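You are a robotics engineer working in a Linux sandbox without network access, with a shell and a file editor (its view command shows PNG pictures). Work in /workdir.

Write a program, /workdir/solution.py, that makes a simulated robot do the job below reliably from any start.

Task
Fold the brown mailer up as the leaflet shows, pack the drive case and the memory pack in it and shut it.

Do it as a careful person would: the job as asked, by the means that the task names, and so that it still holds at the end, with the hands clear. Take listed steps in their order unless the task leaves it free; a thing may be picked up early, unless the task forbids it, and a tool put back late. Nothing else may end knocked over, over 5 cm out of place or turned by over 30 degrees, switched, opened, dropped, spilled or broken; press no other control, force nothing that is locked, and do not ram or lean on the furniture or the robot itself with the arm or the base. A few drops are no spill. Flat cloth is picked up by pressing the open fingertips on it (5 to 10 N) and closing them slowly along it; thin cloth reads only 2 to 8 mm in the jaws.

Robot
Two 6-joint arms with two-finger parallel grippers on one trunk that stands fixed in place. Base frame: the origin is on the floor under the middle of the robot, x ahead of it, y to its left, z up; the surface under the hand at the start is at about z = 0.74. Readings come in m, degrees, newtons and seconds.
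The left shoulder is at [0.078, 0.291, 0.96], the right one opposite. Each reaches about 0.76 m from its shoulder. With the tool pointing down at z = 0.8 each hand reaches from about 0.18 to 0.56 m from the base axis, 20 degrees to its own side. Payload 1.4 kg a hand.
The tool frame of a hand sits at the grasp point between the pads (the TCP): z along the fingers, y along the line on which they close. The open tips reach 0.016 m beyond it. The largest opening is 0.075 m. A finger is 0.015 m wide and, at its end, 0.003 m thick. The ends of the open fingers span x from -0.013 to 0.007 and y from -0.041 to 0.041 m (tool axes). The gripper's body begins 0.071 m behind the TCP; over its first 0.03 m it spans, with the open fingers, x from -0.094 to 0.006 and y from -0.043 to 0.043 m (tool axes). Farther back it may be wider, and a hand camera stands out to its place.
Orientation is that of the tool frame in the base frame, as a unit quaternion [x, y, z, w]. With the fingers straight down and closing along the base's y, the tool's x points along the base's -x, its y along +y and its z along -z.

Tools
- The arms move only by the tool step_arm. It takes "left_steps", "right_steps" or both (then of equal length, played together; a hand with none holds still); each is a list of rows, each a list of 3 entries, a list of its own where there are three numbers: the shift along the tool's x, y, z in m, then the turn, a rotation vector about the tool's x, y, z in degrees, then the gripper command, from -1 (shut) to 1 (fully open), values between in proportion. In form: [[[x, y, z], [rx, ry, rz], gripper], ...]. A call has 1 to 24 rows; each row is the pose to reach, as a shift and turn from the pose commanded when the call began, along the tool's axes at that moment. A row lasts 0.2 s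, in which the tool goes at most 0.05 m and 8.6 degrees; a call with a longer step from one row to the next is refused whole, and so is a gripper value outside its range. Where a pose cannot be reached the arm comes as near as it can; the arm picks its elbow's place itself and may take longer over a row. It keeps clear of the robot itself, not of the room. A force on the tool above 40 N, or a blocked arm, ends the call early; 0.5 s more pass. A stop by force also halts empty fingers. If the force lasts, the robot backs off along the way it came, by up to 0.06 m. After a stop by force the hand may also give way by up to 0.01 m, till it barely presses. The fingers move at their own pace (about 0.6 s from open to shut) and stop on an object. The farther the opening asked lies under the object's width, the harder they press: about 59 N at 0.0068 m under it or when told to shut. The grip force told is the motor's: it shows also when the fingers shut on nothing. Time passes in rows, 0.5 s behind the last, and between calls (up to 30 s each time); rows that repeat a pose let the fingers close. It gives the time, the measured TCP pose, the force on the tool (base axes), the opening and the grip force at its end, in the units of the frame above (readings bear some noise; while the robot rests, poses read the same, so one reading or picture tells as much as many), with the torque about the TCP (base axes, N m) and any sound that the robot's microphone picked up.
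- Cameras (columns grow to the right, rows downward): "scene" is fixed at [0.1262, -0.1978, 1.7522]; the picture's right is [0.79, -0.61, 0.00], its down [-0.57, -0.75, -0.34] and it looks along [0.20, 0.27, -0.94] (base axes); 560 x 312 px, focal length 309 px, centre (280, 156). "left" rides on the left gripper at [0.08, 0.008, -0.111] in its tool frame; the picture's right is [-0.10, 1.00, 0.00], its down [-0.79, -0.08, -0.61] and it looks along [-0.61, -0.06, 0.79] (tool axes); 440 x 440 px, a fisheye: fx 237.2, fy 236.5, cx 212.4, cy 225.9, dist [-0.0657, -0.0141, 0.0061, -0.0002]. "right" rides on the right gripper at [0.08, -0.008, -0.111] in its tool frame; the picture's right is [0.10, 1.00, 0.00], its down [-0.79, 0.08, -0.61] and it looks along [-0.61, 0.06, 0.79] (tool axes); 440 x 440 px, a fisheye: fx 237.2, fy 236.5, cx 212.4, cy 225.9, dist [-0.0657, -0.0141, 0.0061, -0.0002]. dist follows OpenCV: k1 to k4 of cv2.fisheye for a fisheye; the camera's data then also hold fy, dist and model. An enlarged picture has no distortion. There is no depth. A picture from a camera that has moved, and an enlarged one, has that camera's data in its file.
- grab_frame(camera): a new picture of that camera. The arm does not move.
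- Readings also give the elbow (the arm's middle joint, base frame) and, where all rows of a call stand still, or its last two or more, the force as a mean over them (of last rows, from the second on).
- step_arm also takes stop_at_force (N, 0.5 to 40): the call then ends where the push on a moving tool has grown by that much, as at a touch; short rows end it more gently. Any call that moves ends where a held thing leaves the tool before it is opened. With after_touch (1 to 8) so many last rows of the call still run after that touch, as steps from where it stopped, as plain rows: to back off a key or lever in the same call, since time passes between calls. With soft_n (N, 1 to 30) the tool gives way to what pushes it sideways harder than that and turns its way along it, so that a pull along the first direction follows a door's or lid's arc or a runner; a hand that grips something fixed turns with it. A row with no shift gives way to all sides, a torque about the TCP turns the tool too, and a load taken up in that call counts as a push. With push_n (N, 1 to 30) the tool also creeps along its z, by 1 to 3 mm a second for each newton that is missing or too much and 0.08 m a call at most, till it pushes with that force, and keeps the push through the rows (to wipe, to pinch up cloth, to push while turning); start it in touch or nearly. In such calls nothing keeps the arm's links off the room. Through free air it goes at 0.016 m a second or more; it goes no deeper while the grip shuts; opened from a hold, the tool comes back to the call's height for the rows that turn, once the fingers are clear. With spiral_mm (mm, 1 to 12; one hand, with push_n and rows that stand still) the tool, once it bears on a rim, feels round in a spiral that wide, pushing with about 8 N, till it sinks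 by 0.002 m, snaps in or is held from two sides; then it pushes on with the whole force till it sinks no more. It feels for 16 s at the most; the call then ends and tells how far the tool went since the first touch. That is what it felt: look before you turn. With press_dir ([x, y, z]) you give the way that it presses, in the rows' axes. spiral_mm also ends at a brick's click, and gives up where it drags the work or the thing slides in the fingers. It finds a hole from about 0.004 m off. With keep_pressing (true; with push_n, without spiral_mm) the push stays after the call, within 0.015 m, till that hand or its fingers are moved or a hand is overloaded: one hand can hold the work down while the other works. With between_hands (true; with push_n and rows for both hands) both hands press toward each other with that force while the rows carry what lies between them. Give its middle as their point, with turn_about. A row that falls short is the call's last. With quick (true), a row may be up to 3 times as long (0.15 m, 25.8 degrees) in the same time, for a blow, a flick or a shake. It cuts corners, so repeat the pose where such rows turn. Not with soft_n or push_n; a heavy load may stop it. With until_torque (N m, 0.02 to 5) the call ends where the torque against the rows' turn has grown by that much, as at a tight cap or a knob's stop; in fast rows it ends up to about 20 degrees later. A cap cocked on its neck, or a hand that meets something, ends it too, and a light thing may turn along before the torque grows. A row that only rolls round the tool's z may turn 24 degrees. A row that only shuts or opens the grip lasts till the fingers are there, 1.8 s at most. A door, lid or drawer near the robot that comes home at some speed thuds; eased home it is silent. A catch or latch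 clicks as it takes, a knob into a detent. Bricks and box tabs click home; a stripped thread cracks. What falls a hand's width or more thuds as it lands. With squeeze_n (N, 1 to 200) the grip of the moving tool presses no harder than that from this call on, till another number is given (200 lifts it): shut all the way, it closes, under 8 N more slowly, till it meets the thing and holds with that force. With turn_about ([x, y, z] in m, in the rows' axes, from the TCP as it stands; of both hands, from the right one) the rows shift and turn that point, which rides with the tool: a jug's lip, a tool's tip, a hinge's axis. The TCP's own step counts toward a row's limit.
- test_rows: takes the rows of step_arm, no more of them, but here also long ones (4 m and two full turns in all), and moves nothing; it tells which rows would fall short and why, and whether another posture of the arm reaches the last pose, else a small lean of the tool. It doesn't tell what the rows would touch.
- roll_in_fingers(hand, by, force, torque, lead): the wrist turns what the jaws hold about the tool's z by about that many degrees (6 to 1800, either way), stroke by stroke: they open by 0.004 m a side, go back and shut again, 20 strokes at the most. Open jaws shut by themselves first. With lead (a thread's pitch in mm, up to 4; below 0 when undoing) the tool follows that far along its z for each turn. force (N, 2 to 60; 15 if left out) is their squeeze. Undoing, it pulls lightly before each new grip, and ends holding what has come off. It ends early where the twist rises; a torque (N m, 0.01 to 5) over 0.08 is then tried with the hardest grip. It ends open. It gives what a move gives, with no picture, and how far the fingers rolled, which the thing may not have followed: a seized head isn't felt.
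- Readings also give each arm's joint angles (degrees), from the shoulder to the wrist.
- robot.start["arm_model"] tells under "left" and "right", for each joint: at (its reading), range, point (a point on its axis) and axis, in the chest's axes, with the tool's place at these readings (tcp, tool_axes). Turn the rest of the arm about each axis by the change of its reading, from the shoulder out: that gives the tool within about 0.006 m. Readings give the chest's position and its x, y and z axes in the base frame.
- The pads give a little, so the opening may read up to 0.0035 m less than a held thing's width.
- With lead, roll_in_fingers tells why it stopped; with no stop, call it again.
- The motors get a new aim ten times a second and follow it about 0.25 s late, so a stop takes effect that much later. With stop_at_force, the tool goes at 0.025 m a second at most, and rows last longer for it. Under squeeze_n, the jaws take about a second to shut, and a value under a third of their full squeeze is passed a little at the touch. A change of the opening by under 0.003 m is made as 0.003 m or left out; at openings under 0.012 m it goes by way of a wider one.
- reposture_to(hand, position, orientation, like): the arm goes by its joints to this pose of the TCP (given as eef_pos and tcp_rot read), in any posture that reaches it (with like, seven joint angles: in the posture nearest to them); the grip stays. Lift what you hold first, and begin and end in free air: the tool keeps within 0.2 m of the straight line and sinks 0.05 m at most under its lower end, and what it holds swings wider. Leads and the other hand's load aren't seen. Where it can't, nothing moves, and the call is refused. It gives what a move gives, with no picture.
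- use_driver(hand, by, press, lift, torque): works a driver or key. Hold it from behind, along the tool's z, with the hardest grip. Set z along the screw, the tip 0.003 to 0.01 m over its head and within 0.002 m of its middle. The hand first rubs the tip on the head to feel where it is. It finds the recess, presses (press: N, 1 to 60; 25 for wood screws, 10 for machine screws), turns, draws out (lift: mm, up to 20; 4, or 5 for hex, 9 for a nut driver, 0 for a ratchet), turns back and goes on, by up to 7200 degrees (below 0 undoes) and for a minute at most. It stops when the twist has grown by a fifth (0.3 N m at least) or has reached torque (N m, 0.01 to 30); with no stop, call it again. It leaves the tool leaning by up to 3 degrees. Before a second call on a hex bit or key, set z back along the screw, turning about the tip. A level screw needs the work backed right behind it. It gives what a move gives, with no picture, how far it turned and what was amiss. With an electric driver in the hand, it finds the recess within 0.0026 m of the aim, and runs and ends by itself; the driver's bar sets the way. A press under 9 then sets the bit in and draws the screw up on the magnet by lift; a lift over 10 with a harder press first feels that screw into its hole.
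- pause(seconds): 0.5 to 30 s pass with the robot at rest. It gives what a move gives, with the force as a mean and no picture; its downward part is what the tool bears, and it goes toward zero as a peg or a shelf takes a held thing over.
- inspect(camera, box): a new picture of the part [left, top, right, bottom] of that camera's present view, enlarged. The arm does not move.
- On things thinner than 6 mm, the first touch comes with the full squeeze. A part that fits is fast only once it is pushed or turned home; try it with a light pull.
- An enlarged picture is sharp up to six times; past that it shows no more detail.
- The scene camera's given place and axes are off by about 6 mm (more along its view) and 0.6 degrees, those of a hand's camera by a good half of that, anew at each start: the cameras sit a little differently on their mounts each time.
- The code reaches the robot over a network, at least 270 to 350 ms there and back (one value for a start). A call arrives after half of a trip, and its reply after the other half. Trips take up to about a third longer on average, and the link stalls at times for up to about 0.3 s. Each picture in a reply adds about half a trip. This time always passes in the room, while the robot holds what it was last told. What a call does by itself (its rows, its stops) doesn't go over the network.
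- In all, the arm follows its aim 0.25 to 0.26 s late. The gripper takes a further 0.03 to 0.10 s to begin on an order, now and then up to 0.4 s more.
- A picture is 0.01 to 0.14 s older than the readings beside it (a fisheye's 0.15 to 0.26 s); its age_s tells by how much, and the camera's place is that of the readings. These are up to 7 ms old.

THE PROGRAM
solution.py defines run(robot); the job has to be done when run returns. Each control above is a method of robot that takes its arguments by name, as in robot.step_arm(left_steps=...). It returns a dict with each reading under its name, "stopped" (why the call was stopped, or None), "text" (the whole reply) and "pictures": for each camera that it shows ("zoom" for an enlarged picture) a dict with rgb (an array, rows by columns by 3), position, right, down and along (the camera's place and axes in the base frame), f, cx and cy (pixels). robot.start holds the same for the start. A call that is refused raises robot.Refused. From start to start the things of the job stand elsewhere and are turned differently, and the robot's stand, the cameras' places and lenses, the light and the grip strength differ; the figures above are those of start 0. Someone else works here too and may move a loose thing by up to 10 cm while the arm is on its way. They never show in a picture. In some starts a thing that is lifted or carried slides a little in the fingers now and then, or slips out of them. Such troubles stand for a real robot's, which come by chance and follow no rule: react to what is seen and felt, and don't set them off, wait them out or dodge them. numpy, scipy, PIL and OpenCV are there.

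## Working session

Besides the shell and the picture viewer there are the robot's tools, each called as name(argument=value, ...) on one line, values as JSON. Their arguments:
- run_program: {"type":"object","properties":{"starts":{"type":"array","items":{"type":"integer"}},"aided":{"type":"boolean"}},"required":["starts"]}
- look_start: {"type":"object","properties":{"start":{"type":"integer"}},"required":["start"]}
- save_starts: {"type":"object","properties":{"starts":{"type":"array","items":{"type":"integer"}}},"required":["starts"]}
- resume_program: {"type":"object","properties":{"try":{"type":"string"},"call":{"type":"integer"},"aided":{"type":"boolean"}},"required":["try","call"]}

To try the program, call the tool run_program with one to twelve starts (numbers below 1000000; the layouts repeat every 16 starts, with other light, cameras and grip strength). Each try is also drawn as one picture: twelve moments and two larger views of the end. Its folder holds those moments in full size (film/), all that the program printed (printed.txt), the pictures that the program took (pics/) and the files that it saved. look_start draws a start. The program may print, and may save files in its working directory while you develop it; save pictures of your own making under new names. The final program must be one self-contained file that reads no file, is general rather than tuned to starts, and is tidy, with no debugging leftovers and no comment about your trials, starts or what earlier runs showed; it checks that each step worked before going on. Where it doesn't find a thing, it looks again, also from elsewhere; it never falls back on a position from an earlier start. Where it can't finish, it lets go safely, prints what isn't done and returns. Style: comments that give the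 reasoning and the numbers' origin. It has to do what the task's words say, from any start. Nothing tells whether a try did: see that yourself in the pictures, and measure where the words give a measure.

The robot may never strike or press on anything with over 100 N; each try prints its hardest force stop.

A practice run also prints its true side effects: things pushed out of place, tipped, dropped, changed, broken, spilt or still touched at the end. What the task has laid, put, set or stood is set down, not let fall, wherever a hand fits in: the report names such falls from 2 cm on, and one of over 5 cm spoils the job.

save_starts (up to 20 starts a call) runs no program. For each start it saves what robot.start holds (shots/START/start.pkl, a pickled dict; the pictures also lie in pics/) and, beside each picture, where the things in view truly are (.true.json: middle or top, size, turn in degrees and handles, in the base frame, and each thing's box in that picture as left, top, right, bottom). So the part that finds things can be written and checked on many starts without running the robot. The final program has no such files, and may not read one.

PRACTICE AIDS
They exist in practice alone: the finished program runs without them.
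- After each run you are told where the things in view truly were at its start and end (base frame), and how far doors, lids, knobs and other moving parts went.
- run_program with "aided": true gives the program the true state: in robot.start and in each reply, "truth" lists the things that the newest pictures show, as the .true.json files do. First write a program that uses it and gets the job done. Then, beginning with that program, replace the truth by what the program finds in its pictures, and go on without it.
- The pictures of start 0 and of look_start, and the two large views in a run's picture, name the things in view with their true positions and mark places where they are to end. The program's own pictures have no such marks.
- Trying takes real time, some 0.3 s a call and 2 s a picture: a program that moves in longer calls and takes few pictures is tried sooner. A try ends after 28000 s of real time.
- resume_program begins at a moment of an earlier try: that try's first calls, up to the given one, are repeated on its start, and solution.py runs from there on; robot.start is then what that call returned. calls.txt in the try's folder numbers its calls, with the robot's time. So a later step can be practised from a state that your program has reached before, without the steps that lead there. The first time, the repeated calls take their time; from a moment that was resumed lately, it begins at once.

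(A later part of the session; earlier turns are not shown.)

```bash
cd /workdir; cat dev/src/72_walls.py
```

```text
# ------------------------------------------------------------------ front and back wall

class Walls(Work):
    """Leaflet, step 2.

    Flat card offers nothing to take hold of. So one pad first bends a side up by its edge; the
    hand tips the blank by that side, and a finger of the other hand goes under the lid.
    """
    RIDGE = 160.0                           # where a side's inner wall bends away from the outer one
    PAD = np.array([0, 38.1, TIP])          # the end of a pad of the open hand
    MIDDLE = pose((50, 0, 0))               # the middle of the flat blank
    FRONT_SPOT = (-76, 62)                  # where the flat front wall is held down

    def flat_place(self):
        """Where to lay the blank: its front wall on the table, its flap clear of the leaflet.

        Near the robot it is turned more, which keeps the left hand off the robot's stand.
        """
        def room(place):
            F, table = on_table(*place), self.table
            return min(table.at(table.inside, apply(F, (*self.FRONT_SPOT, 0)))[0] - 18,
                       table.at(table.leaflet, apply(F, RIM[0])).min() - 12, 8) - 0.05 * abs(place[0] - 380)

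        return max(((x, 0, np.interp(x, (325, 378), (-38, -15))) for x in range(325, 435, 5)), key=room)

    def creased_place(self):
        """With the lid off the table, there is room to come at the front wall from outside."""
        x = self.flat_place()[0]
        return max(x, 368), 0, np.interp(x, (330, 375), (-22, -12))

    def drag_frames(self, goal):
        """The blank's frames on its way to `goal`; it has come to its place before it has turned."""
        A, B = self.box.frame @ self.MIDDLE, on_table(*goal) @ self.MIDDLE
        mm, deg = apart(A, B)
        n = int(max(mm / 8, 1) * max(1, deg / 50) + deg / 3)
        return [pose(blend(A, B, min(1, f * max(1, deg / 50)))[:3, 3], blend(A, B, f)[:3, :3]) @ inv(self.MIDDLE)
                for f in np.linspace(0, 1, n + 1)]

    def drag(self, goal):
        """Slide the blank toward `goal` under a fingertip of each hand, by 50 degrees at most."""
        frames = [F for F in self.drag_frames(goal) if apart(F, self.box.frame)[1] < 51]
        across = frames[len(frames) // 2][1, :3]        # the base's y, halfway, in the blank's axes
        paths = {}
        for side, arm in self.arm.items():
            tips = [apply(F, 85 * side * across + THICK * Z) for F in frames]
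            poses = [hand(tip, -20 * side, 18, np.interp(tip[0], (300, 480), (-90, -45)) * side) for tip in tips]
            over, end = shifted(poses[0], 30 * Z), poses[-1]
            self.go(side, over, SHUT)
            path = [(T, 3 * unit(b - a + 1e-9) - 6 * Z) for T, a, b in zip(poses[1:], tips, tips[1:])]
            paths[arm] = (stroke(over, poses[0], 7) + [(poses[0], -6 * Z)] * 2 + path
                          + [path[-1], (end, -3 * Z), end] + stroke(end, shifted(end, 80 * Z), 20))
        self.rig.move(paths)
        self.box.place = place_of(frames[-1])

    def slide(self, goal, within):
        for _ in range(12):
            mm, deg = apart(self.box.frame, on_table(*goal))
            if mm < within and deg < within / 2.5:
                return
            self.drag(goal)
            self.look()
        raise Failed("the mailer could not be slid into place")

    def open_side(self, side, top, push):
        """Bend a flat side's inner wall up by the friction of one pad on its edge."""
        rig, arm = self.rig, self.arm[side]

        def at(deg, extra=0.0):
            v, z = polar(59.8 + extra, deg)
            return self.box.hand(side, (0, self.RIDGE + v, z), 0, 5, -90, self.PAD)

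        def load(deg, radial, lift):
            return self.way(side, rot(X, deg) @ (0, -radial, lift))

        self.come_down(side, at(0, 7), 2.5, OPEN)
        path = [(T, -2.5 * Z) for T in stroke(arm.goal, at(0), 3)]
        path += [(at(0), load(0, f, -2.5)) for f in steps(0, push, 1.5)]
        path += [(at(a), load(a, push, min(2, 0.5 + a / 15))) for a in steps(0, top, 5)]
        rig.move({arm: path})
        note(self, arm, 'top', self.PAD)  # dbg
        # Go back with the card as it springs, so that the pad does not slip off under load.
        back = top - 36
        path = [(at(a), load(a, push, 0)) for a in steps(top, back, 9)]
        path += [(at(back), load(back, f, 0)) for f in steps(push, 0, 2.5)]
        rig.move({arm: path + [at(back, e) for e in (8, 20, 35)]})

    def pinch_side(self, side, lean=56):
        """Take a side's bent-up inner wall by its faces; the lower finger skims the table."""
        v, z = polar(30, 90 - lean)
        T = self.box.hand(side, (0, self.RIDGE + v, z + 1), 0, lean, -90)
        T = T @ pose(TIP * Z, rot(-Y, 18)) @ pose(-TIP * Z)     # swung in the card's plane, for reach
        before = shifted(T, self.way(side, (-12, 42, -3)))
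        over = shifted(before, 30 * Z)
        self.rig.move({self.arm[side]: self.reach(side, over, grip_for(26)) + stroke(over, before, 8)
                       + stroke(before, T, 8) + [(T, NO_LOAD, SHUT)] * 5})
        self.pinched(side, "the side wall")

    def lid_finger(self, deg, r, hinge=54):
        """The right hand's shut fingers behind the lid, which stands at `deg` to the table."""
        u, z = polar(r, deg)
        du, dz = polar(7, deg - 90)
        toward, lean = np.interp(deg, (0, 100), (-75, -98)), np.interp(deg, (60, 110), (78, 60))
        return self.box.hand(-1, (hinge + u + du, 47, z + dz), toward + 90, lean, toward)

    def get_under_lid(self):
        """Tip the blank by its left side, and let it down again on the right hand's fingers."""
        rig, left, right = self.rig, self.rig.left, self.rig.right
        flat = left.goal
        high = self.tipped(np.array([-48, -220, 0]), 9.5, 15) @ flat
        rested = self.tipped(np.array([-115, 0, 0]), 0, 10) @ flat
        under = self.lid_finger(11, 289, -54)
        beside = shifted(under, self.way(-1, (0, 50, 0)))
        self.go(-1, shifted(beside, self.way(-1, (0, 30, 50))), SHUT)
        rig.move({left: stroke(flat, high, 12)})
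        rig.move({right: stroke(right.goal, beside, 20) + stroke(beside, under, 12)})
        rig.move({left: stroke(high, rested, 8)})
        self.let_go(1, 45)
        self.rise(1, 50)

    def crease_front(self, top=80):
        """Hold the front wall down and raise all the rest, which breaks the front crease."""
        rig, left, right = self.rig, self.rig.left, self.rig.right
        self.hold_floor(1, self.FRONT_SPOT, -88, 28, -55, 20)
        rig.move({right: [self.lid_finger(a, 289, -54) for a in steps(10, top, 4)]})
        self.dwell(4)
        note(self, right, top)  # dbg
        rig.move({right: [self.lid_finger(a, 289, -54) for a in steps(top, 12, 6)]})
        # The wall springs up under the finger, which goes with it and then off its edge.
        T = left.goal
        path = [(T, -f * Z) for f in (15, 11, 7, 4)]
        for a in steps(0, 45, 7):
            u, z = polar(22, a)
            path.append((shifted(T, self.way(1, (22 - u, 0, z))), -3 * (1 - a / 45) * Z))
        rig.move({left: path + stroke(path[-1][0], shifted(path[-1][0], self.way(1, (10, 0, 50))), 15)})

    def crease_back(self, top=65):
        """Hold the floor down and raise the lid, which breaks the back crease."""
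        rig, right = self.rig, self.rig.right
        self.hold_floor(1, (-10, 0), -90, 25, -80, 16)
        rig.move({right: [self.lid_finger(a, 181) for a in steps(19, top, 4)]})
        self.dwell(3)
        note(self, right, top)  # dbg
        rig.move({right: [self.lid_finger(a, 181) for a in steps(top, top - 42, 6)]})
        rig.move({right: stroke(right.goal, shifted(right.goal, self.way(-1, (15, 75, 0))), 15)})

    def force_on(self, arm, T, way, first, most, travel):
        """Press harder along `way` till the fingertips have got `travel` mm on; then ease off."""
        start, force = arm.tip(), first
        while force < most and (arm.tip() - start) @ way < travel:
            force += 1
            self.rig.move({arm: [(T, force * way)] * 2})
        note(self, arm, f'force {force} {(arm.tip() - start) @ way:.1f}')  # dbg
        self.rig.move({arm: [(T, (force - 1) * way)]})
        return force - 1

    def front_finger(self, deg, r=47):
        """The left hand's shut fingers against the outside of the front wall."""
        u, z = polar(r, deg)
        du, dz = polar(3, deg - 90)
        return self.box.hand(1, (-54 - u - du, 55, z + dz), -90, 35, np.interp(deg, (50, 110), (-50, -85)))

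    def overfold_front(self, extra):
        """Fold the front wall till its ears meet the sides, at 138 degrees, and `extra` degrees on."""
        rig, left = self.rig, self.rig.left
        now, top = self.box.fold["front"], 138

        def push(a, f):
            return self.front_finger(a), self.way(1, rot(Y, a) @ (0, 0, f))

        start = max(now - 24, 14)
        before = shifted(self.front_finger(start), self.way(1, (-22, 5, 0)))
        rig.move({left: self.reach(1, before, SHUT) + stroke(before, self.front_finger(start), 8)})
        rig.move({left: [push(a, min(4.5, (a - now + 12) / 10)) for a in steps(start, top, 7)]
                  + [push(top, f) for f in (5.5, 6.5, 6.5)]})
        note(self, left, top)  # dbg
        force = self.force_on(left, *push(top, 1), 6.5, 18, extra * 47 * DEG)
        self.dwell(8)
        note(self, left, 'dwelt')  # dbg
        rig.move({left: [push(top, f) for f in steps(force, 3, 3)] + [push(a, 0) for a in steps(top, 62, 10)]})
        self.rise(1, 30)

    def back_finger(self, deg):
        return self.lid_finger(deg, np.interp(deg, (90, 135), (181, 70)))

    def overfold_back(self, extra):
        """The same for the back wall; the finger slides down the lid, whose own crease must not give."""
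        rig, right = self.rig, self.rig.right
        now, top = min(self.box.fold["back"], 85), 138

        def push(a, f):
            return self.back_finger(a), self.way(1, rot(-Y, a * 1.1) @ (0, 0, f))

        first = self.back_finger(now - 9)
        beside = shifted(first, self.way(-1, (0, 70, 0)))
        rig.move({right: self.reach(-1, beside, SHUT) + stroke(beside, first, 15)})
        rig.move({right: [push(a, np.interp(a, (now, 90, 135), (0, 1.3, 3.3)))
                          for a in (*steps(now - 9, 90, 5), *steps(90, top, 3))] + [push(top, 4.5)] * 2})
        note(self, right, top)  # dbg
        force = self.force_on(right, *push(top, 1), 4.5, 14, extra * 70 * DEG)
        self.dwell(8)
        note(self, right, 'dwelt')  # dbg
        rig.move({right: [push(top, f) for f in steps(force, 1, 3)] + [push(a, 0) for a in steps(top, 72, 5)]})
        rig.move({right: stroke(right.goal, shifted(right.goal, self.way(-1, (10, 110, 0))), 20)})

    def crease(self):
        """Break both creases, so that the front wall and the lid stand off the table."""
        box = self.box
        if self.again:
            box.fold["floor"] = 0
            self.review("front", "back", ("inner", 1))
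        self.slide(self.flat_place(), 8)
        self.stand_by(1)
        self.hold_floor(-1, (8, 15), -55, 20, -110, 20)
        self.look()
        if box.fold["inner", 1] < 7:
            # Bent farther than this, its crease would be too soft to take the ridge along later.
            self.open_side(1, 56 + 4 * self.again, 7 + self.again)
            box.fold["top", 1] = 4
            self.look({("inner", 1): 14})
            require(box.fold["inner", 1] > 6, "the side did not come up")
        self.pinch_side(1)
        self.rise(-1, 60)
        self.get_under_lid()
        box.pivot = -115 if box.fold["front"] < 15 else -54
        self.look({"floor": 10, ("inner", 1): 17})
        require(box.fold["floor"] > 5 or box.fold["back"] > 15, "the finger did not get under the lid")
        self.crease_front()
        box.pivot = -54
        self.look({"floor": 12, "front": 40})
        require(box.fold["front"] > 18, "the front crease did not give")
        self.crease_back()
        box.fold.update(floor=0, back=30)
        self.stand_by(-1)
        self.rise(1, 70)
        self.look({"front": 32, "back": 28})
        require(box.fold["back"] > 15, "the back crease did not give")

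    def overbend(self, wall):
        """9 degrees past the ears' touch leave a wall at 87; one that fell short gets more."""
        return 9 + 3 * self.again * (self.box.fold[wall] > 70)

    def stand_front(self):
        box = self.box
        if self.again:
            self.review("front")
        self.slide(self.creased_place(), 14)
        self.go(1, box.hand(1, (-90, 140, 100), -80, 30, -70))
        self.hold_floor(-1, (20, 15), -30, 30, -95, 24)
        self.review("front")
        self.overfold_front(self.overbend("front"))
        self.look({"front": 86, ("front ear", 1): -10, ("front ear", -1): -10})
        self.rise(-1, 30)
        require(box.fold["front"] > 80, "the front wall does not stand")

    def stand_back(self):
        box = self.box
        if self.again:
            self.review("back")
        self.go(-1, box.hand(-1, (60, 190, 130), 0, 50, -90))
        self.hold_floor(1, (0, 145), 0, 32, -73, 24)
        self.review("back")
        self.overfold_back(self.overbend("back"))
        self.rise(1, 70)
        self.look({"front": 86, "back": 86, ("back ear", 1): -10, ("back ear", -1): -10})
        require(box.fold["back"] > 82, "the back wall does not stand")      # else its ears jam the ridge
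```

```bash
cd /workdir; cat dev/src/74_sides.py
```

```text
# ------------------------------------------------------------------ ears and side walls

class Sides(Work):
    """Leaflet, steps 3 to 5, first on the left and then on the right."""

    def pinch_front(self, side):
        """Take the standing front wall from above; that holds the mailer and keeps the wall up."""
        T = self.box.hand(side, (-54.5, 57, 40), -90, 31, -90)
        over = T @ pose(-60 * Z)
        self.rig.move({self.arm[side]: self.reach(side, over, grip_for(56)) + [over] + stroke(over, T, 12)
                       + [(T, NO_LOAD, SHUT)] * 6})
        self.pinched(side, "the front wall")

    def ear_finger(self, wall, side, deg, clear=0.0):
        """Shut fingers against the outside of an ear that is folded by `deg`."""
        ear, along = (wall + " ear", side), np.interp(deg, (85, 125), (126, 133))
        # Past a right angle the push would lay the back wall over, so by then the finger is low down.
        spot = (-82 if wall == "front" else np.interp(deg, (50, 115), (80, 70)), side * along, -4 - clear)
        at = apply(self.box.panel_poses({ear: deg}, np.eye(4))[ear], spot) * (1, side, 1)
        if wall == "front":
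            return self.box.hand(side, at, -85, 46, -80)
        return self.box.hand(side, at, np.interp(deg, (0, 118, 146), (-12, 32, 46)), 50,
                             np.interp(deg, (0, 118, 146), (-100, -56, -42)))

    def fold_ear(self, wall, side, top):
        rig, arm = self.rig, self.arm[side]
        now = self.box.fold[wall + " ear", side]

        def push(deg):
            T, ahead = (self.ear_finger(wall, side, deg, c) for c in (0, -1))
            return T, 1.6 * (ahead - T)[:3, 3]

        first = self.ear_finger(wall, side, now, 14)
        before = shifted(first, self.way(side, (0, 45, 35)))
        rig.move({arm: self.reach(side, before, SHUT) + stroke(before, first, 15)})
        rig.move({arm: [push(a) for a in steps(now, top, 8)] + [push(top)]})
        self.dwell(5)
        note(self, arm, 'dwelt')  # dbg
        path = [self.ear_finger(wall, side, a) for a in steps(top, 75, 12)]
        rig.move({arm: path + stroke(path[-1], shifted(path[-1], self.way(side, (0, 65, 55))), 20)})

    def nudge_lid(self, side):
        """Push the lid upright by a wing, so that the back wall stands as steep as it can."""
        def at(deg, v=108):
            u, z = polar(123, deg)
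            return self.box.hand(side, (54 + u, v, z), 0, 55, -90)

        first = self.box.fold["back"] - 15
        beside = at(first, 165)
        self.rig.move({self.arm[side]: self.reach(side, beside, SHUT) + stroke(beside, at(first), 20)
                       + [at(a) for a in (*steps(first, 93, 4), *steps(93, 77, 3))] + stroke(at(77), at(68, 165), 20)})

    def side_hand(self, side, v, z, opening, lean):
        """Fingers across a side wall, the end of the outer one's pad at (v, z)."""
        T = self.box.hand(side, (-22, v, z), 0, lean, -90, (0, opening / 2, TIP))
        tip = apply(T, (0, side * opening / 2, TIP))
        R = rot(self.way(1, -Y), np.interp(v, (105, 145), (18, 0)))     # keeps the motor off the lid
        return pose(tip - R @ tip, R) @ T

    def side_rows(self, side, rows):
        """Waypoints from rows of (v, z, opening, lean, push along v, push along z)."""
        return [(self.side_hand(side, *row[:4]), self.way(side, (0, *row[4:])), grip_for(row[2]))
                for row in rows]

    def get_under_side(self, side):
        """Slide the shut fingers along the table till they are under the outer wall."""
        first = self.side_hand(side, 238, 6, 0, 50)
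        over = shifted(first, 60 * Z)
        self.rig.move({self.arm[side]: self.reach(side, over, SHUT) + stroke(over, first, 15) + self.side_rows(
            side, [(v, 6, 0, 50, np.interp(v, (150, 180), (-2, 0)), 0) for v in steps(238, 150, 11)])})

    def raise_side(self, side):
        """Push the outer wall upright."""
        rows = []
        for a in steps(8, 92, 7):
            (v, z), (dv, dz) = polar(53, a), polar(1, a + 90)
            rows.append((93 + v - 4 * dv, 1.4 + z - 4 * dz, 0, 53, 2.5 * dv, 2.5 * dz))
        self.rig.move({self.arm[side]: self.side_rows(side, rows)})
        self.dwell(3)

    def roll_side(self, side):
        """One finger rolls the inner wall over the ears and down while the other keeps the outer up."""
        rig, arm = self.rig, self.arm[side]

        def by_inner(v, z, opening, lean, *push):
            dv, dz = polar(opening, -lean)
            return (v + dv, z + dz, opening, lean, *push)

        first = 86 + 0.65 * (self.box.fold["top", side] + self.box.fold["inner", side])
        v, z = polar(17, first)
        rig.move({arm: self.side_rows(side, [by_inner(*row, 55, -2, lift) for *row, lift in (
            (96, 60, 6, 1.3), (96, 68, 14, 1.3), (95, 74, 22, 1.3), (93 + v, 62.6 + z, 30, 1), (93 + v, 62.6 + z, 30, 0.5))])})
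        note(self, arm, 'up', (0, -side * arm.opening / 2, TIP))  # dbg
        over = []
        for a in steps(first, 215, 7):
            r, lean = np.interp(a, (first, 180), (17, 22)), np.interp(a, (120, 160, 215), (55, 40, 0))
            v, z = polar(r, a)
            opening = max(30 * (a < 170), (np.interp(a, (160, 190), (7, 0.5)) - v) / np.cos(lean * DEG))
            dv, dz = polar(np.interp(a - first, (0, 25), (2.5, 150 / r)), a + 88)
            over.append(by_inner(93 + v, 62.6 + z, opening, lean, min(dv, -1), dz))
        for i in range(0, len(over), 3):
            rig.move({arm: self.side_rows(side, over[i:i + 3])})
            note(self, arm, i, (0, -side * arm.opening / 2, TIP))  # dbg
        self.box.fold.update({("top", side): 55, ("inner", side): 45})      # if it were let go now

    def clamp_side(self, side):
        """Reach down both faces of the rolled wall and squeeze; gripped higher up, the tabs jam on the floor."""
        rig, arm = self.rig, self.arm[side]
        deep = self.side_hand(side, 95, 17, 32, 0)
        for force in (1.5, 3, 4.5):
            rig.move({arm: [(T, -force * Z, grip_for(32)) for T in stroke(arm.goal, deep, 6) + [deep] * 2]})
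            note(self, arm, 'deep', (0, side * arm.opening / 2, TIP))  # dbg
            rig.move({arm: [(self.side_hand(side, 95, 17, g, 0), -Z, SHUT) for g in (24, 15, 9, 9, 9)]})
            note(self, arm, f'shut {arm.opening}')  # dbg
            if 7 < arm.opening < 10.5:      # three layers of card
                return
        raise Failed("the side wall did not close round the ears")

    def click_tabs(self, side):
        """Push the inner wall down in a loosened grip, and rock it till its tabs find their slots."""
        rig, arm, heard = self.rig, self.arm[side], self.rig.clicks

        def rocked(deg, torque, force):
            T = self.side_hand(side, 95 + 0.8 * deg, 17, 9 + 0.8 * deg, -deg)
            return T, np.r_[-force * Z, torque * side * self.way(1, X)]

        rig.move({arm: [rocked(0, 0, f) for f in (0, 0, 5, 10, 15, 20)]}, squeeze_n=18)
        for deg, torque in ((1, 0.5), (2, 0.9), (4, 1.0), (6, 1.0), (9, 1.0)):
            rig.move({arm: [rocked(deg, torque, 20)] * 2})
            note(self, arm, deg)  # dbg
            if rig.clicks > heard:
                break
        rig.move({arm: [rocked(0, torque * f, 20 * f) for f in (0.7, 0.4, 0, 0)]})
        rig.move({arm: [arm.goal] * 2}, squeeze_n=200)

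    def take_side(self, side):
        """Take a finished side wall from above."""
        self.go(side, self.side_hand(side, 104, 88, 32, 0), grip_for(32))
        self.rig.move({self.arm[side]: [self.side_hand(side, 104, z, 32, 0) for z in steps(88, 45, 10)]})
        self.clamp_side(side)

    def secure(self, side):
        """Hold the mailer on the bench: the right hand by the front wall, the left by its finished side."""
        if self.holder is self.arm[side]:
            return
        if self.holder:             # the left hand has just closed its side and is still shut on it
            self.let_go(-side, 70)
        elif side < 0:
            self.stand_by(1)
            if self.again:
                self.review("front", ("outer", 1))
            self.pinch_front(side)
        else:
            self.review(("outer", -1))
            self.take_side(side)
        self.look({"front": 90, "back": 88})
        self.hold(side)
        self.carry(BENCH)
        self.press(side, 12.5 - 1.5 * side)
        self.review("back", ("back ear", -side), ("front ear", -side))

    def fold_ears(self, side):
        box = self.box
        self.secure(-side)
        for wall, top in (("back", 146), ("front", 134)):
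            ear = wall + " ear", side
            if box.fold[ear] < 60:      # an ear that the finger has kept hold of rests at 82 to 85 degrees
                self.fold_ear(wall, side, top)
                self.look({ear: 83, "back": 86})
                require(box.fold[ear] > 60, "an ear did not stay folded")

    def close_side(self, side):
        rig, box = self.rig, self.box
        self.secure(-side)
        if side > 0:
            self.nudge_lid(side)
            self.look({"back": 87, ("inner", side): box.fold["inner", side]})
            require(box.fold["back"] > 80, "the back wall has sunk back")
            self.get_under_side(side)
        else:                       # this side lies flat, so the mailer is tipped to let the finger under it
            flat = rig.left.goal
            high = self.tipped(np.array([0, 94, 0]), -12, 0) @ flat
            rig.move({rig.left: [flat] + stroke(flat, high, 12, 3)})
            self.get_under_side(side)
            rig.move({rig.left: stroke(high, flat, 12, 2)})
            self.press(1, 12)
            self.look({("outer", side): 28})
            require(box.fold["outer", side] > 12, "the finger did not get under the side")
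        self.raise_side(side)
        self.look({("outer", side): 90})
        require(box.fold["outer", side] > 75, "the side wall did not come up")
        heard = rig.clicks
        self.roll_side(side)
        for _ in range(3):
            self.clamp_side(side)
            self.click_tabs(side)
            if rig.clicks > heard:
                box.fold.update({(part, side): 90 for part in ("outer", "top", "inner")})
                return
        raise Failed("the tabs did not click")

    def press_ridge(self, side):
        """Let go of a side and press its ridge level, on the inner edge, 2 mm in from where the jaws had it.

        The tabs click when they are 1 mm in their slots; some 20 N take them in fully.
        """
        rig, arm = self.rig, self.arm[side]
        middle = side * apply(inv(self.box.frame) @ arm.loaded_pose(), TIP * Z)[1]
        over, T = (self.side_hand(side, middle - 2, z, 0, 0) for z in (76, 66))
        self.let_go(side, 75)
        rig.move({arm: [(arm.goal, NO_LOAD, SHUT)] * 3 + stroke(arm.goal, over, 6)})
        rig.settle(arm)
        note(self, arm, f'over {middle:.1f}')  # dbg
        rig.move({arm: stroke(over, T, 4) + [(T, -f * Z) for f in steps(0, 22, 3)]})
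        self.dwell(3)
        note(self, arm, 'ridge')  # dbg
        self.rise(side, 25)

    def press_home(self):
        """Each hand presses its ridge while the other keeps the mailer from tipping; then the sides must hold."""
        if not self.again:
            self.press_ridge(-1)
            self.take_side(-1)
            self.press_ridge(1)
            self.let_go(-1, 70)
        for side in self.arm:
            self.stand_by(side)
        upright = {("outer", side): 90 for side in self.arm}
        self.look({"lid": 0, **upright})
        require(all(self.box.fold[wall] > 80 for wall in upright), "a side has come open")
        self.box.fold.update(upright)
```

```bash
cd /workdir; cat dev/src/77_pack.py
```

```text
# ------------------------------------------------------------------ the things to pack

class Packing(Work):
    """Finds the two items, moves them out of the way of the folding, and lays them in the mailer."""

    def search(self, item):
        """Find the item anywhere on the table; if the scene camera does not show it, the hands look round."""
        rig, table = self.rig, self.table
        allowed = (table.inside > 10) & (table.leaflet > 10) & ~table.plan.cover(BLANK[:1], self.box.frame)
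        for side, y in ((0, 0), (1, 300), (-1, 300), (1, 60), (-1, 60)):
            if side:
                self.go(side, hand((340, side * y, 920), -15 * side), OPEN)
            view = rig.look(self.arm[side]) if side else rig.overview()
            place, score = item.find(view, table.plan, allowed)
            print('search', item.name, place, round(score, 2))  # dbg
            if score > 0.55:
                item.place = place
                return
            if side:
                self.stand_by(side)
        raise Failed(f"the {item.name} was not found")

    def grasp(self, item, place, leans):
        """The best way to take the item when it lies at `place`: (side, hand in the item's frame)."""
        things, options = self.things(item), []
        trees = cKDTree(things), cKDTree(things[things[:, 2] > TABLE + 8])      # flat card may be touched
        side = 1 if place[1] > 0 else -1
        arm = self.arm[side]
        for lean in leans:
            for turn in (0, 180):
                grasp = pose(R=rot(Z, turn)) @ hand(Z, 0, lean)
                T = on_table(*place) @ grasp
                room, to_tall = (tree.query(hand_points(T, item.size[1] + 16))[0].min() for tree in trees)
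                lifts = [shifted(T, z * Z) for z in (0, 30, 60)]
                if to_tall > 6 and all(gap_to_stand(P) > 4 and arm.angles_for(P, arm.home)[1] < 0.3 for P in lifts):
                    options.append((min(room, 20) - abs(wrap(place[2] + turn + 15 * side)) / 10, side, grasp))
            if options:
                return max(options, key=lambda option: option[0])[1:]

    def pick(self, item, leans):
        """Take the item across its middle, after a last look from right above it."""
        rig = self.rig
        for _ in range(6):
            found = self.grasp(item, item.place, leans)
            require(found, f"no hand gets at the {item.name}")
            side, grasp = found
            arm, was = self.arm[side], item.place
            self.go(side, shifted(on_table(*was) @ grasp, 55 * Z), OPEN)
            view = rig.look(arm)
            place, score = item.find(view, Plan(was[:2], (170, 170), 2.0))
            dump_item(self, item, view, 'over')  # dbg
            print('over', item.name, place, round(score, 2), item_error(self, item, place))  # dbg
            if score < 0.55:
                self.stand_by(side)
                self.search(item)
                continue
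            item.place = np.r_[place[:2], was[2] + wrap(place[2] - was[2], 180)]
            if np.abs(item.place - was).max() < 10:
                break
        T = on_table(*item.place) @ grasp
        near = shifted(T, 25 * Z)
        rig.move({arm: stroke(arm.goal, near, 12) + stroke(near, T, 7)})
        rig.settle(arm)
        for _ in range(4):      # a light grip shuts slowly
            before = arm.opening
            rig.move({arm: [(T, NO_LOAD, SHUT)] * 5}, squeeze_n=item.squeeze)
            if before - arm.opening < 0.5:
                break
        note(self, arm, f'{item.name} {arm.opening}')  # dbg
        rig.carrying, item.in_hand = (side, item, T), apply(inv(T), item.points())
        self.holds(side, item)
        rig.move({arm: stroke(T, shifted(T, 18 * Z), 9)})
        return side, grasp

    def holds(self, side, item):
        require(abs(self.arm[side].opening - item.size[1]) < 4, f"the {item.name} is not in the fingers")

    def way_with(self, side, item, T):
        """The way to T through free air with the item in hand."""
        self.holds(side, item)
        return free_way(self.rig, self.arm[side], T, self.things(item), item.in_hand, 12)

    def lay_on_table(self, side, item, T):
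        self.rig.move({self.arm[side]: self.way_with(side, item, shifted(T, 15 * Z))})
        self.set_down(side, item, T)
        self.stand_by(side)

    def back_off(self):
        """An item that is still in the fingers goes back to where it was taken from."""
        if self.rig.carrying:
            with suppress(Failed):
                self.lay_on_table(*self.rig.carrying)
        super().back_off()

    def set_down(self, side, item, T, clear=42):
        """Lower the item till it bears on what is under it, let go and rise clear of it."""
        rig, arm = self.rig, self.arm[side]
        self.holds(side, item)
        rig.move({arm: stroke(arm.goal, T, 5) + [(T, -1.5 * Z)] * 2})
        note(self, arm, 'down')  # dbg
        rig.carrying, loose = None, grip_for(item.size[1] + 7)
        rig.move({arm: [(T, NO_LOAD, loose)] * 4 + stroke(T, shifted(T, clear * Z), 8)})

    def shift(self, item, taken):
        """Put the item on the nearest free spot of the table outside the cells `taken`."""
        table, plan = self.table, self.table.plan
        for other in self.items:
            if other is not item:
                taken = taken | plan.cover([other.outline], on_table(*other.place))
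        room = np.minimum(np.minimum(plan.distance(taken), table.leaflet - 30) - item.size[0] / 2, table.inside - 35)
        cost = np.linalg.norm(plan.xy - item.place[:2], axis=2) + 25 * np.maximum(15 - room, 0)
        cost[plan.xy[..., 1] * item.place[1] < 0] = np.inf
        spots = plan.xy[::3, ::3].reshape(-1, 2)[cost[::3, ::3].argsort(None)[:40]]
        places = (np.r_[xy, -turn * np.sign(xy[1])] for xy in spots for turn in (10, 70))
        place = next((p for p in places if all(self.grasp(item, p, [lean]) for lean in (5, item.lean))), None)
        require(place is not None, f"there is no room to put the {item.name} aside")
        print('shift', item.name, item.place, place)  # dbg
        side, grasp = self.pick(item, (item.lean, 15, 30, 0))
        if grasp[0, 0] > 0:     # taken the other way round
            place[2] += 180
        self.lay_on_table(side, item, on_table(*place) @ grasp)
        item.place = place

    def clear_away(self, frames):
        """Move the items off where the blank, on its way through `frames`, and low hands will come."""
        plan = self.table.plan
        taken = plan.cover([rectangle(180, 330, -260, -100), rectangle(-60, 45, 200, 290)], frames[-1])
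        taken |= plan.cover([rectangle(-90, 80, -225, 225), rectangle(-40, 55, -290, 290)], on_table(*BENCH))
        for F in frames:
            taken |= plan.cover(BLANK, F)
        for item in self.items:
            self.search(item)
        for item in self.items:
            if (self.table.at(plan.distance(taken), item.points()).min() < 12
                    or not self.grasp(item, item.place, [item.lean])):
                self.shift(item, taken)

    def in_box(self, item, side, *spot, turn=0.0):
        """The hand that has the item at a spot of the mailer; it leans away from the lid."""
        R = rot(-Y, item.roll) @ rot(Z, turn - item.turn * side)
        return self.box.frame @ pose(spot, R) @ hand(Z, 0, item.lean)

    def lies_inside(self, item, side):
        """Look into the mailer from above, and note where in it the item lies, if it does."""
        box = self.box
        self.go(side, box.hand(side, (-30, -35, 100), -90, 15, -90), OPEN)
        self.look()
        plan, view = Plan(box.place[:2], (130, 160), 2.0), self.rig.look(self.arm[side])
        place, score = item.find(view, plan, plan.cover([rectangle(-45, 45, -70, 70)], box.frame), THICK)
        dump_item(self, item, view, 'inside'); in_box(self)  # dbg
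        print('inside', place_of(inv(box.frame) @ on_table(*place)), round(score, 2), item_error(self, item, place))  # dbg
        if score > 0.5:
            item.place, item.packed = None, place_of(inv(box.frame) @ on_table(*place))
        self.stand_by(side)
        return score > 0.5

    def fell_inside(self, item):
        """After a failure the item may have slipped into the mailer; if not, it is sought on the table."""
        if self.again and not self.lies_inside(item, 1 if self.again % 2 else -1):
            self.search(item)
        return item.packed is not None

    def put(self, item, u, v):
        """Carry the item to the mailer's side, over the wall and down to just above (u, v) on its floor."""
        rig = self.rig
        side, _ = self.pick(item, [item.lean])
        arm = self.arm[side]

        def through(path, *legs):
            for *spot, speed in legs:
                path += stroke(path[-1], self.in_box(item, side, *spot), speed)
            rig.move({arm: path})

        through(self.way_with(side, item, self.in_box(item, side, -20, 200 * side, 18)),
                (-20, 195 * side, 95, 24), (u - 10, 0.6 * v, 95, 24))
        self.holds(side, item)
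        self.look()
        for legs in (((u - 5, 0.6 * v, 95, 12), (u, 0.6 * v, 74, 10)), ((u, 0.6 * v, 40, 10),), ((u, v, 28, 6),)):
            through([arm.goal], *legs)
            rig.settle(arm)
        note(self, arm, 'over')  # dbg
        return side

    def pack_memory(self):
        """The memory pack goes crosswise to the end of the mailer that is nearer to it."""
        rig, box, item = self.rig, self.box, self.items[0]
        if self.fell_inside(item):
            return
        end = 1 if item.place[1] > 0 else -1
        side = self.put(item, 3, 28 * end)
        self.set_down(side, item, self.in_box(item, side, 3, 28 * end, THICK))

        # The open fingers have no room nearer to the wall, so they shut and push the pack on to 53 mm.
        # They are turned by the 6 degrees that their taper would otherwise turn the pack.
        def finger(v, z):
            return box.hand(end, (3, v, z), 6, 35, 6)

        arm, high = self.arm[side], finger(-7, 45)
        rig.move({arm: stroke(arm.goal, high, 12) + [(high, NO_LOAD, SHUT)] * 8})
        require(arm.opening < 5, "the fingers did not shut")
        rig.move({arm: stroke(high, finger(-7, 10), 8) + stroke(finger(-7, 10), finger(27, 10), 5)})
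        rig.settle(arm)
        rig.move({arm: [finger(15, 10)] + stroke(finger(15, 10), shifted(finger(15, 90), self.way(1, -20 * X)), 20)})
        require(self.lies_inside(item, side), "the memory pack is not seen in the mailer")

    def pack_drive(self):
        """The drive case goes down lengthwise along the other end wall, clear of the pack.

        On the floor it is slid up to the pack, which leaves a wing 6 mm of room at either end.
        """
        rig, item = self.rig, self.items[1]
        if self.fell_inside(item):
            return
        end = -1 if self.items[0].packed[1] > 0 else 1
        side = self.put(item, 11, 30 * end)
        arm, level = self.arm[side], THICK + item.size[1] / 2 * item.roll * DEG
        rig.move({arm: [self.in_box(item, side, 11, 33 * end, z) for z in (28, *steps(28, level + 2, 5))]})
        note(self, arm, 'low')  # dbg
        require(arm.tip()[2] < TABLE + level + 9, "the drive case does not go down beside the pack")
        self.set_down(side, item, self.in_box(item, side, 11, 22 * end, level), 24)
        rig.move({arm: stroke(arm.goal, arm.goal @ pose(-70 * Z), 20)})
        require(self.lies_inside(item, side), "the drive case is not seen in the mailer")
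```

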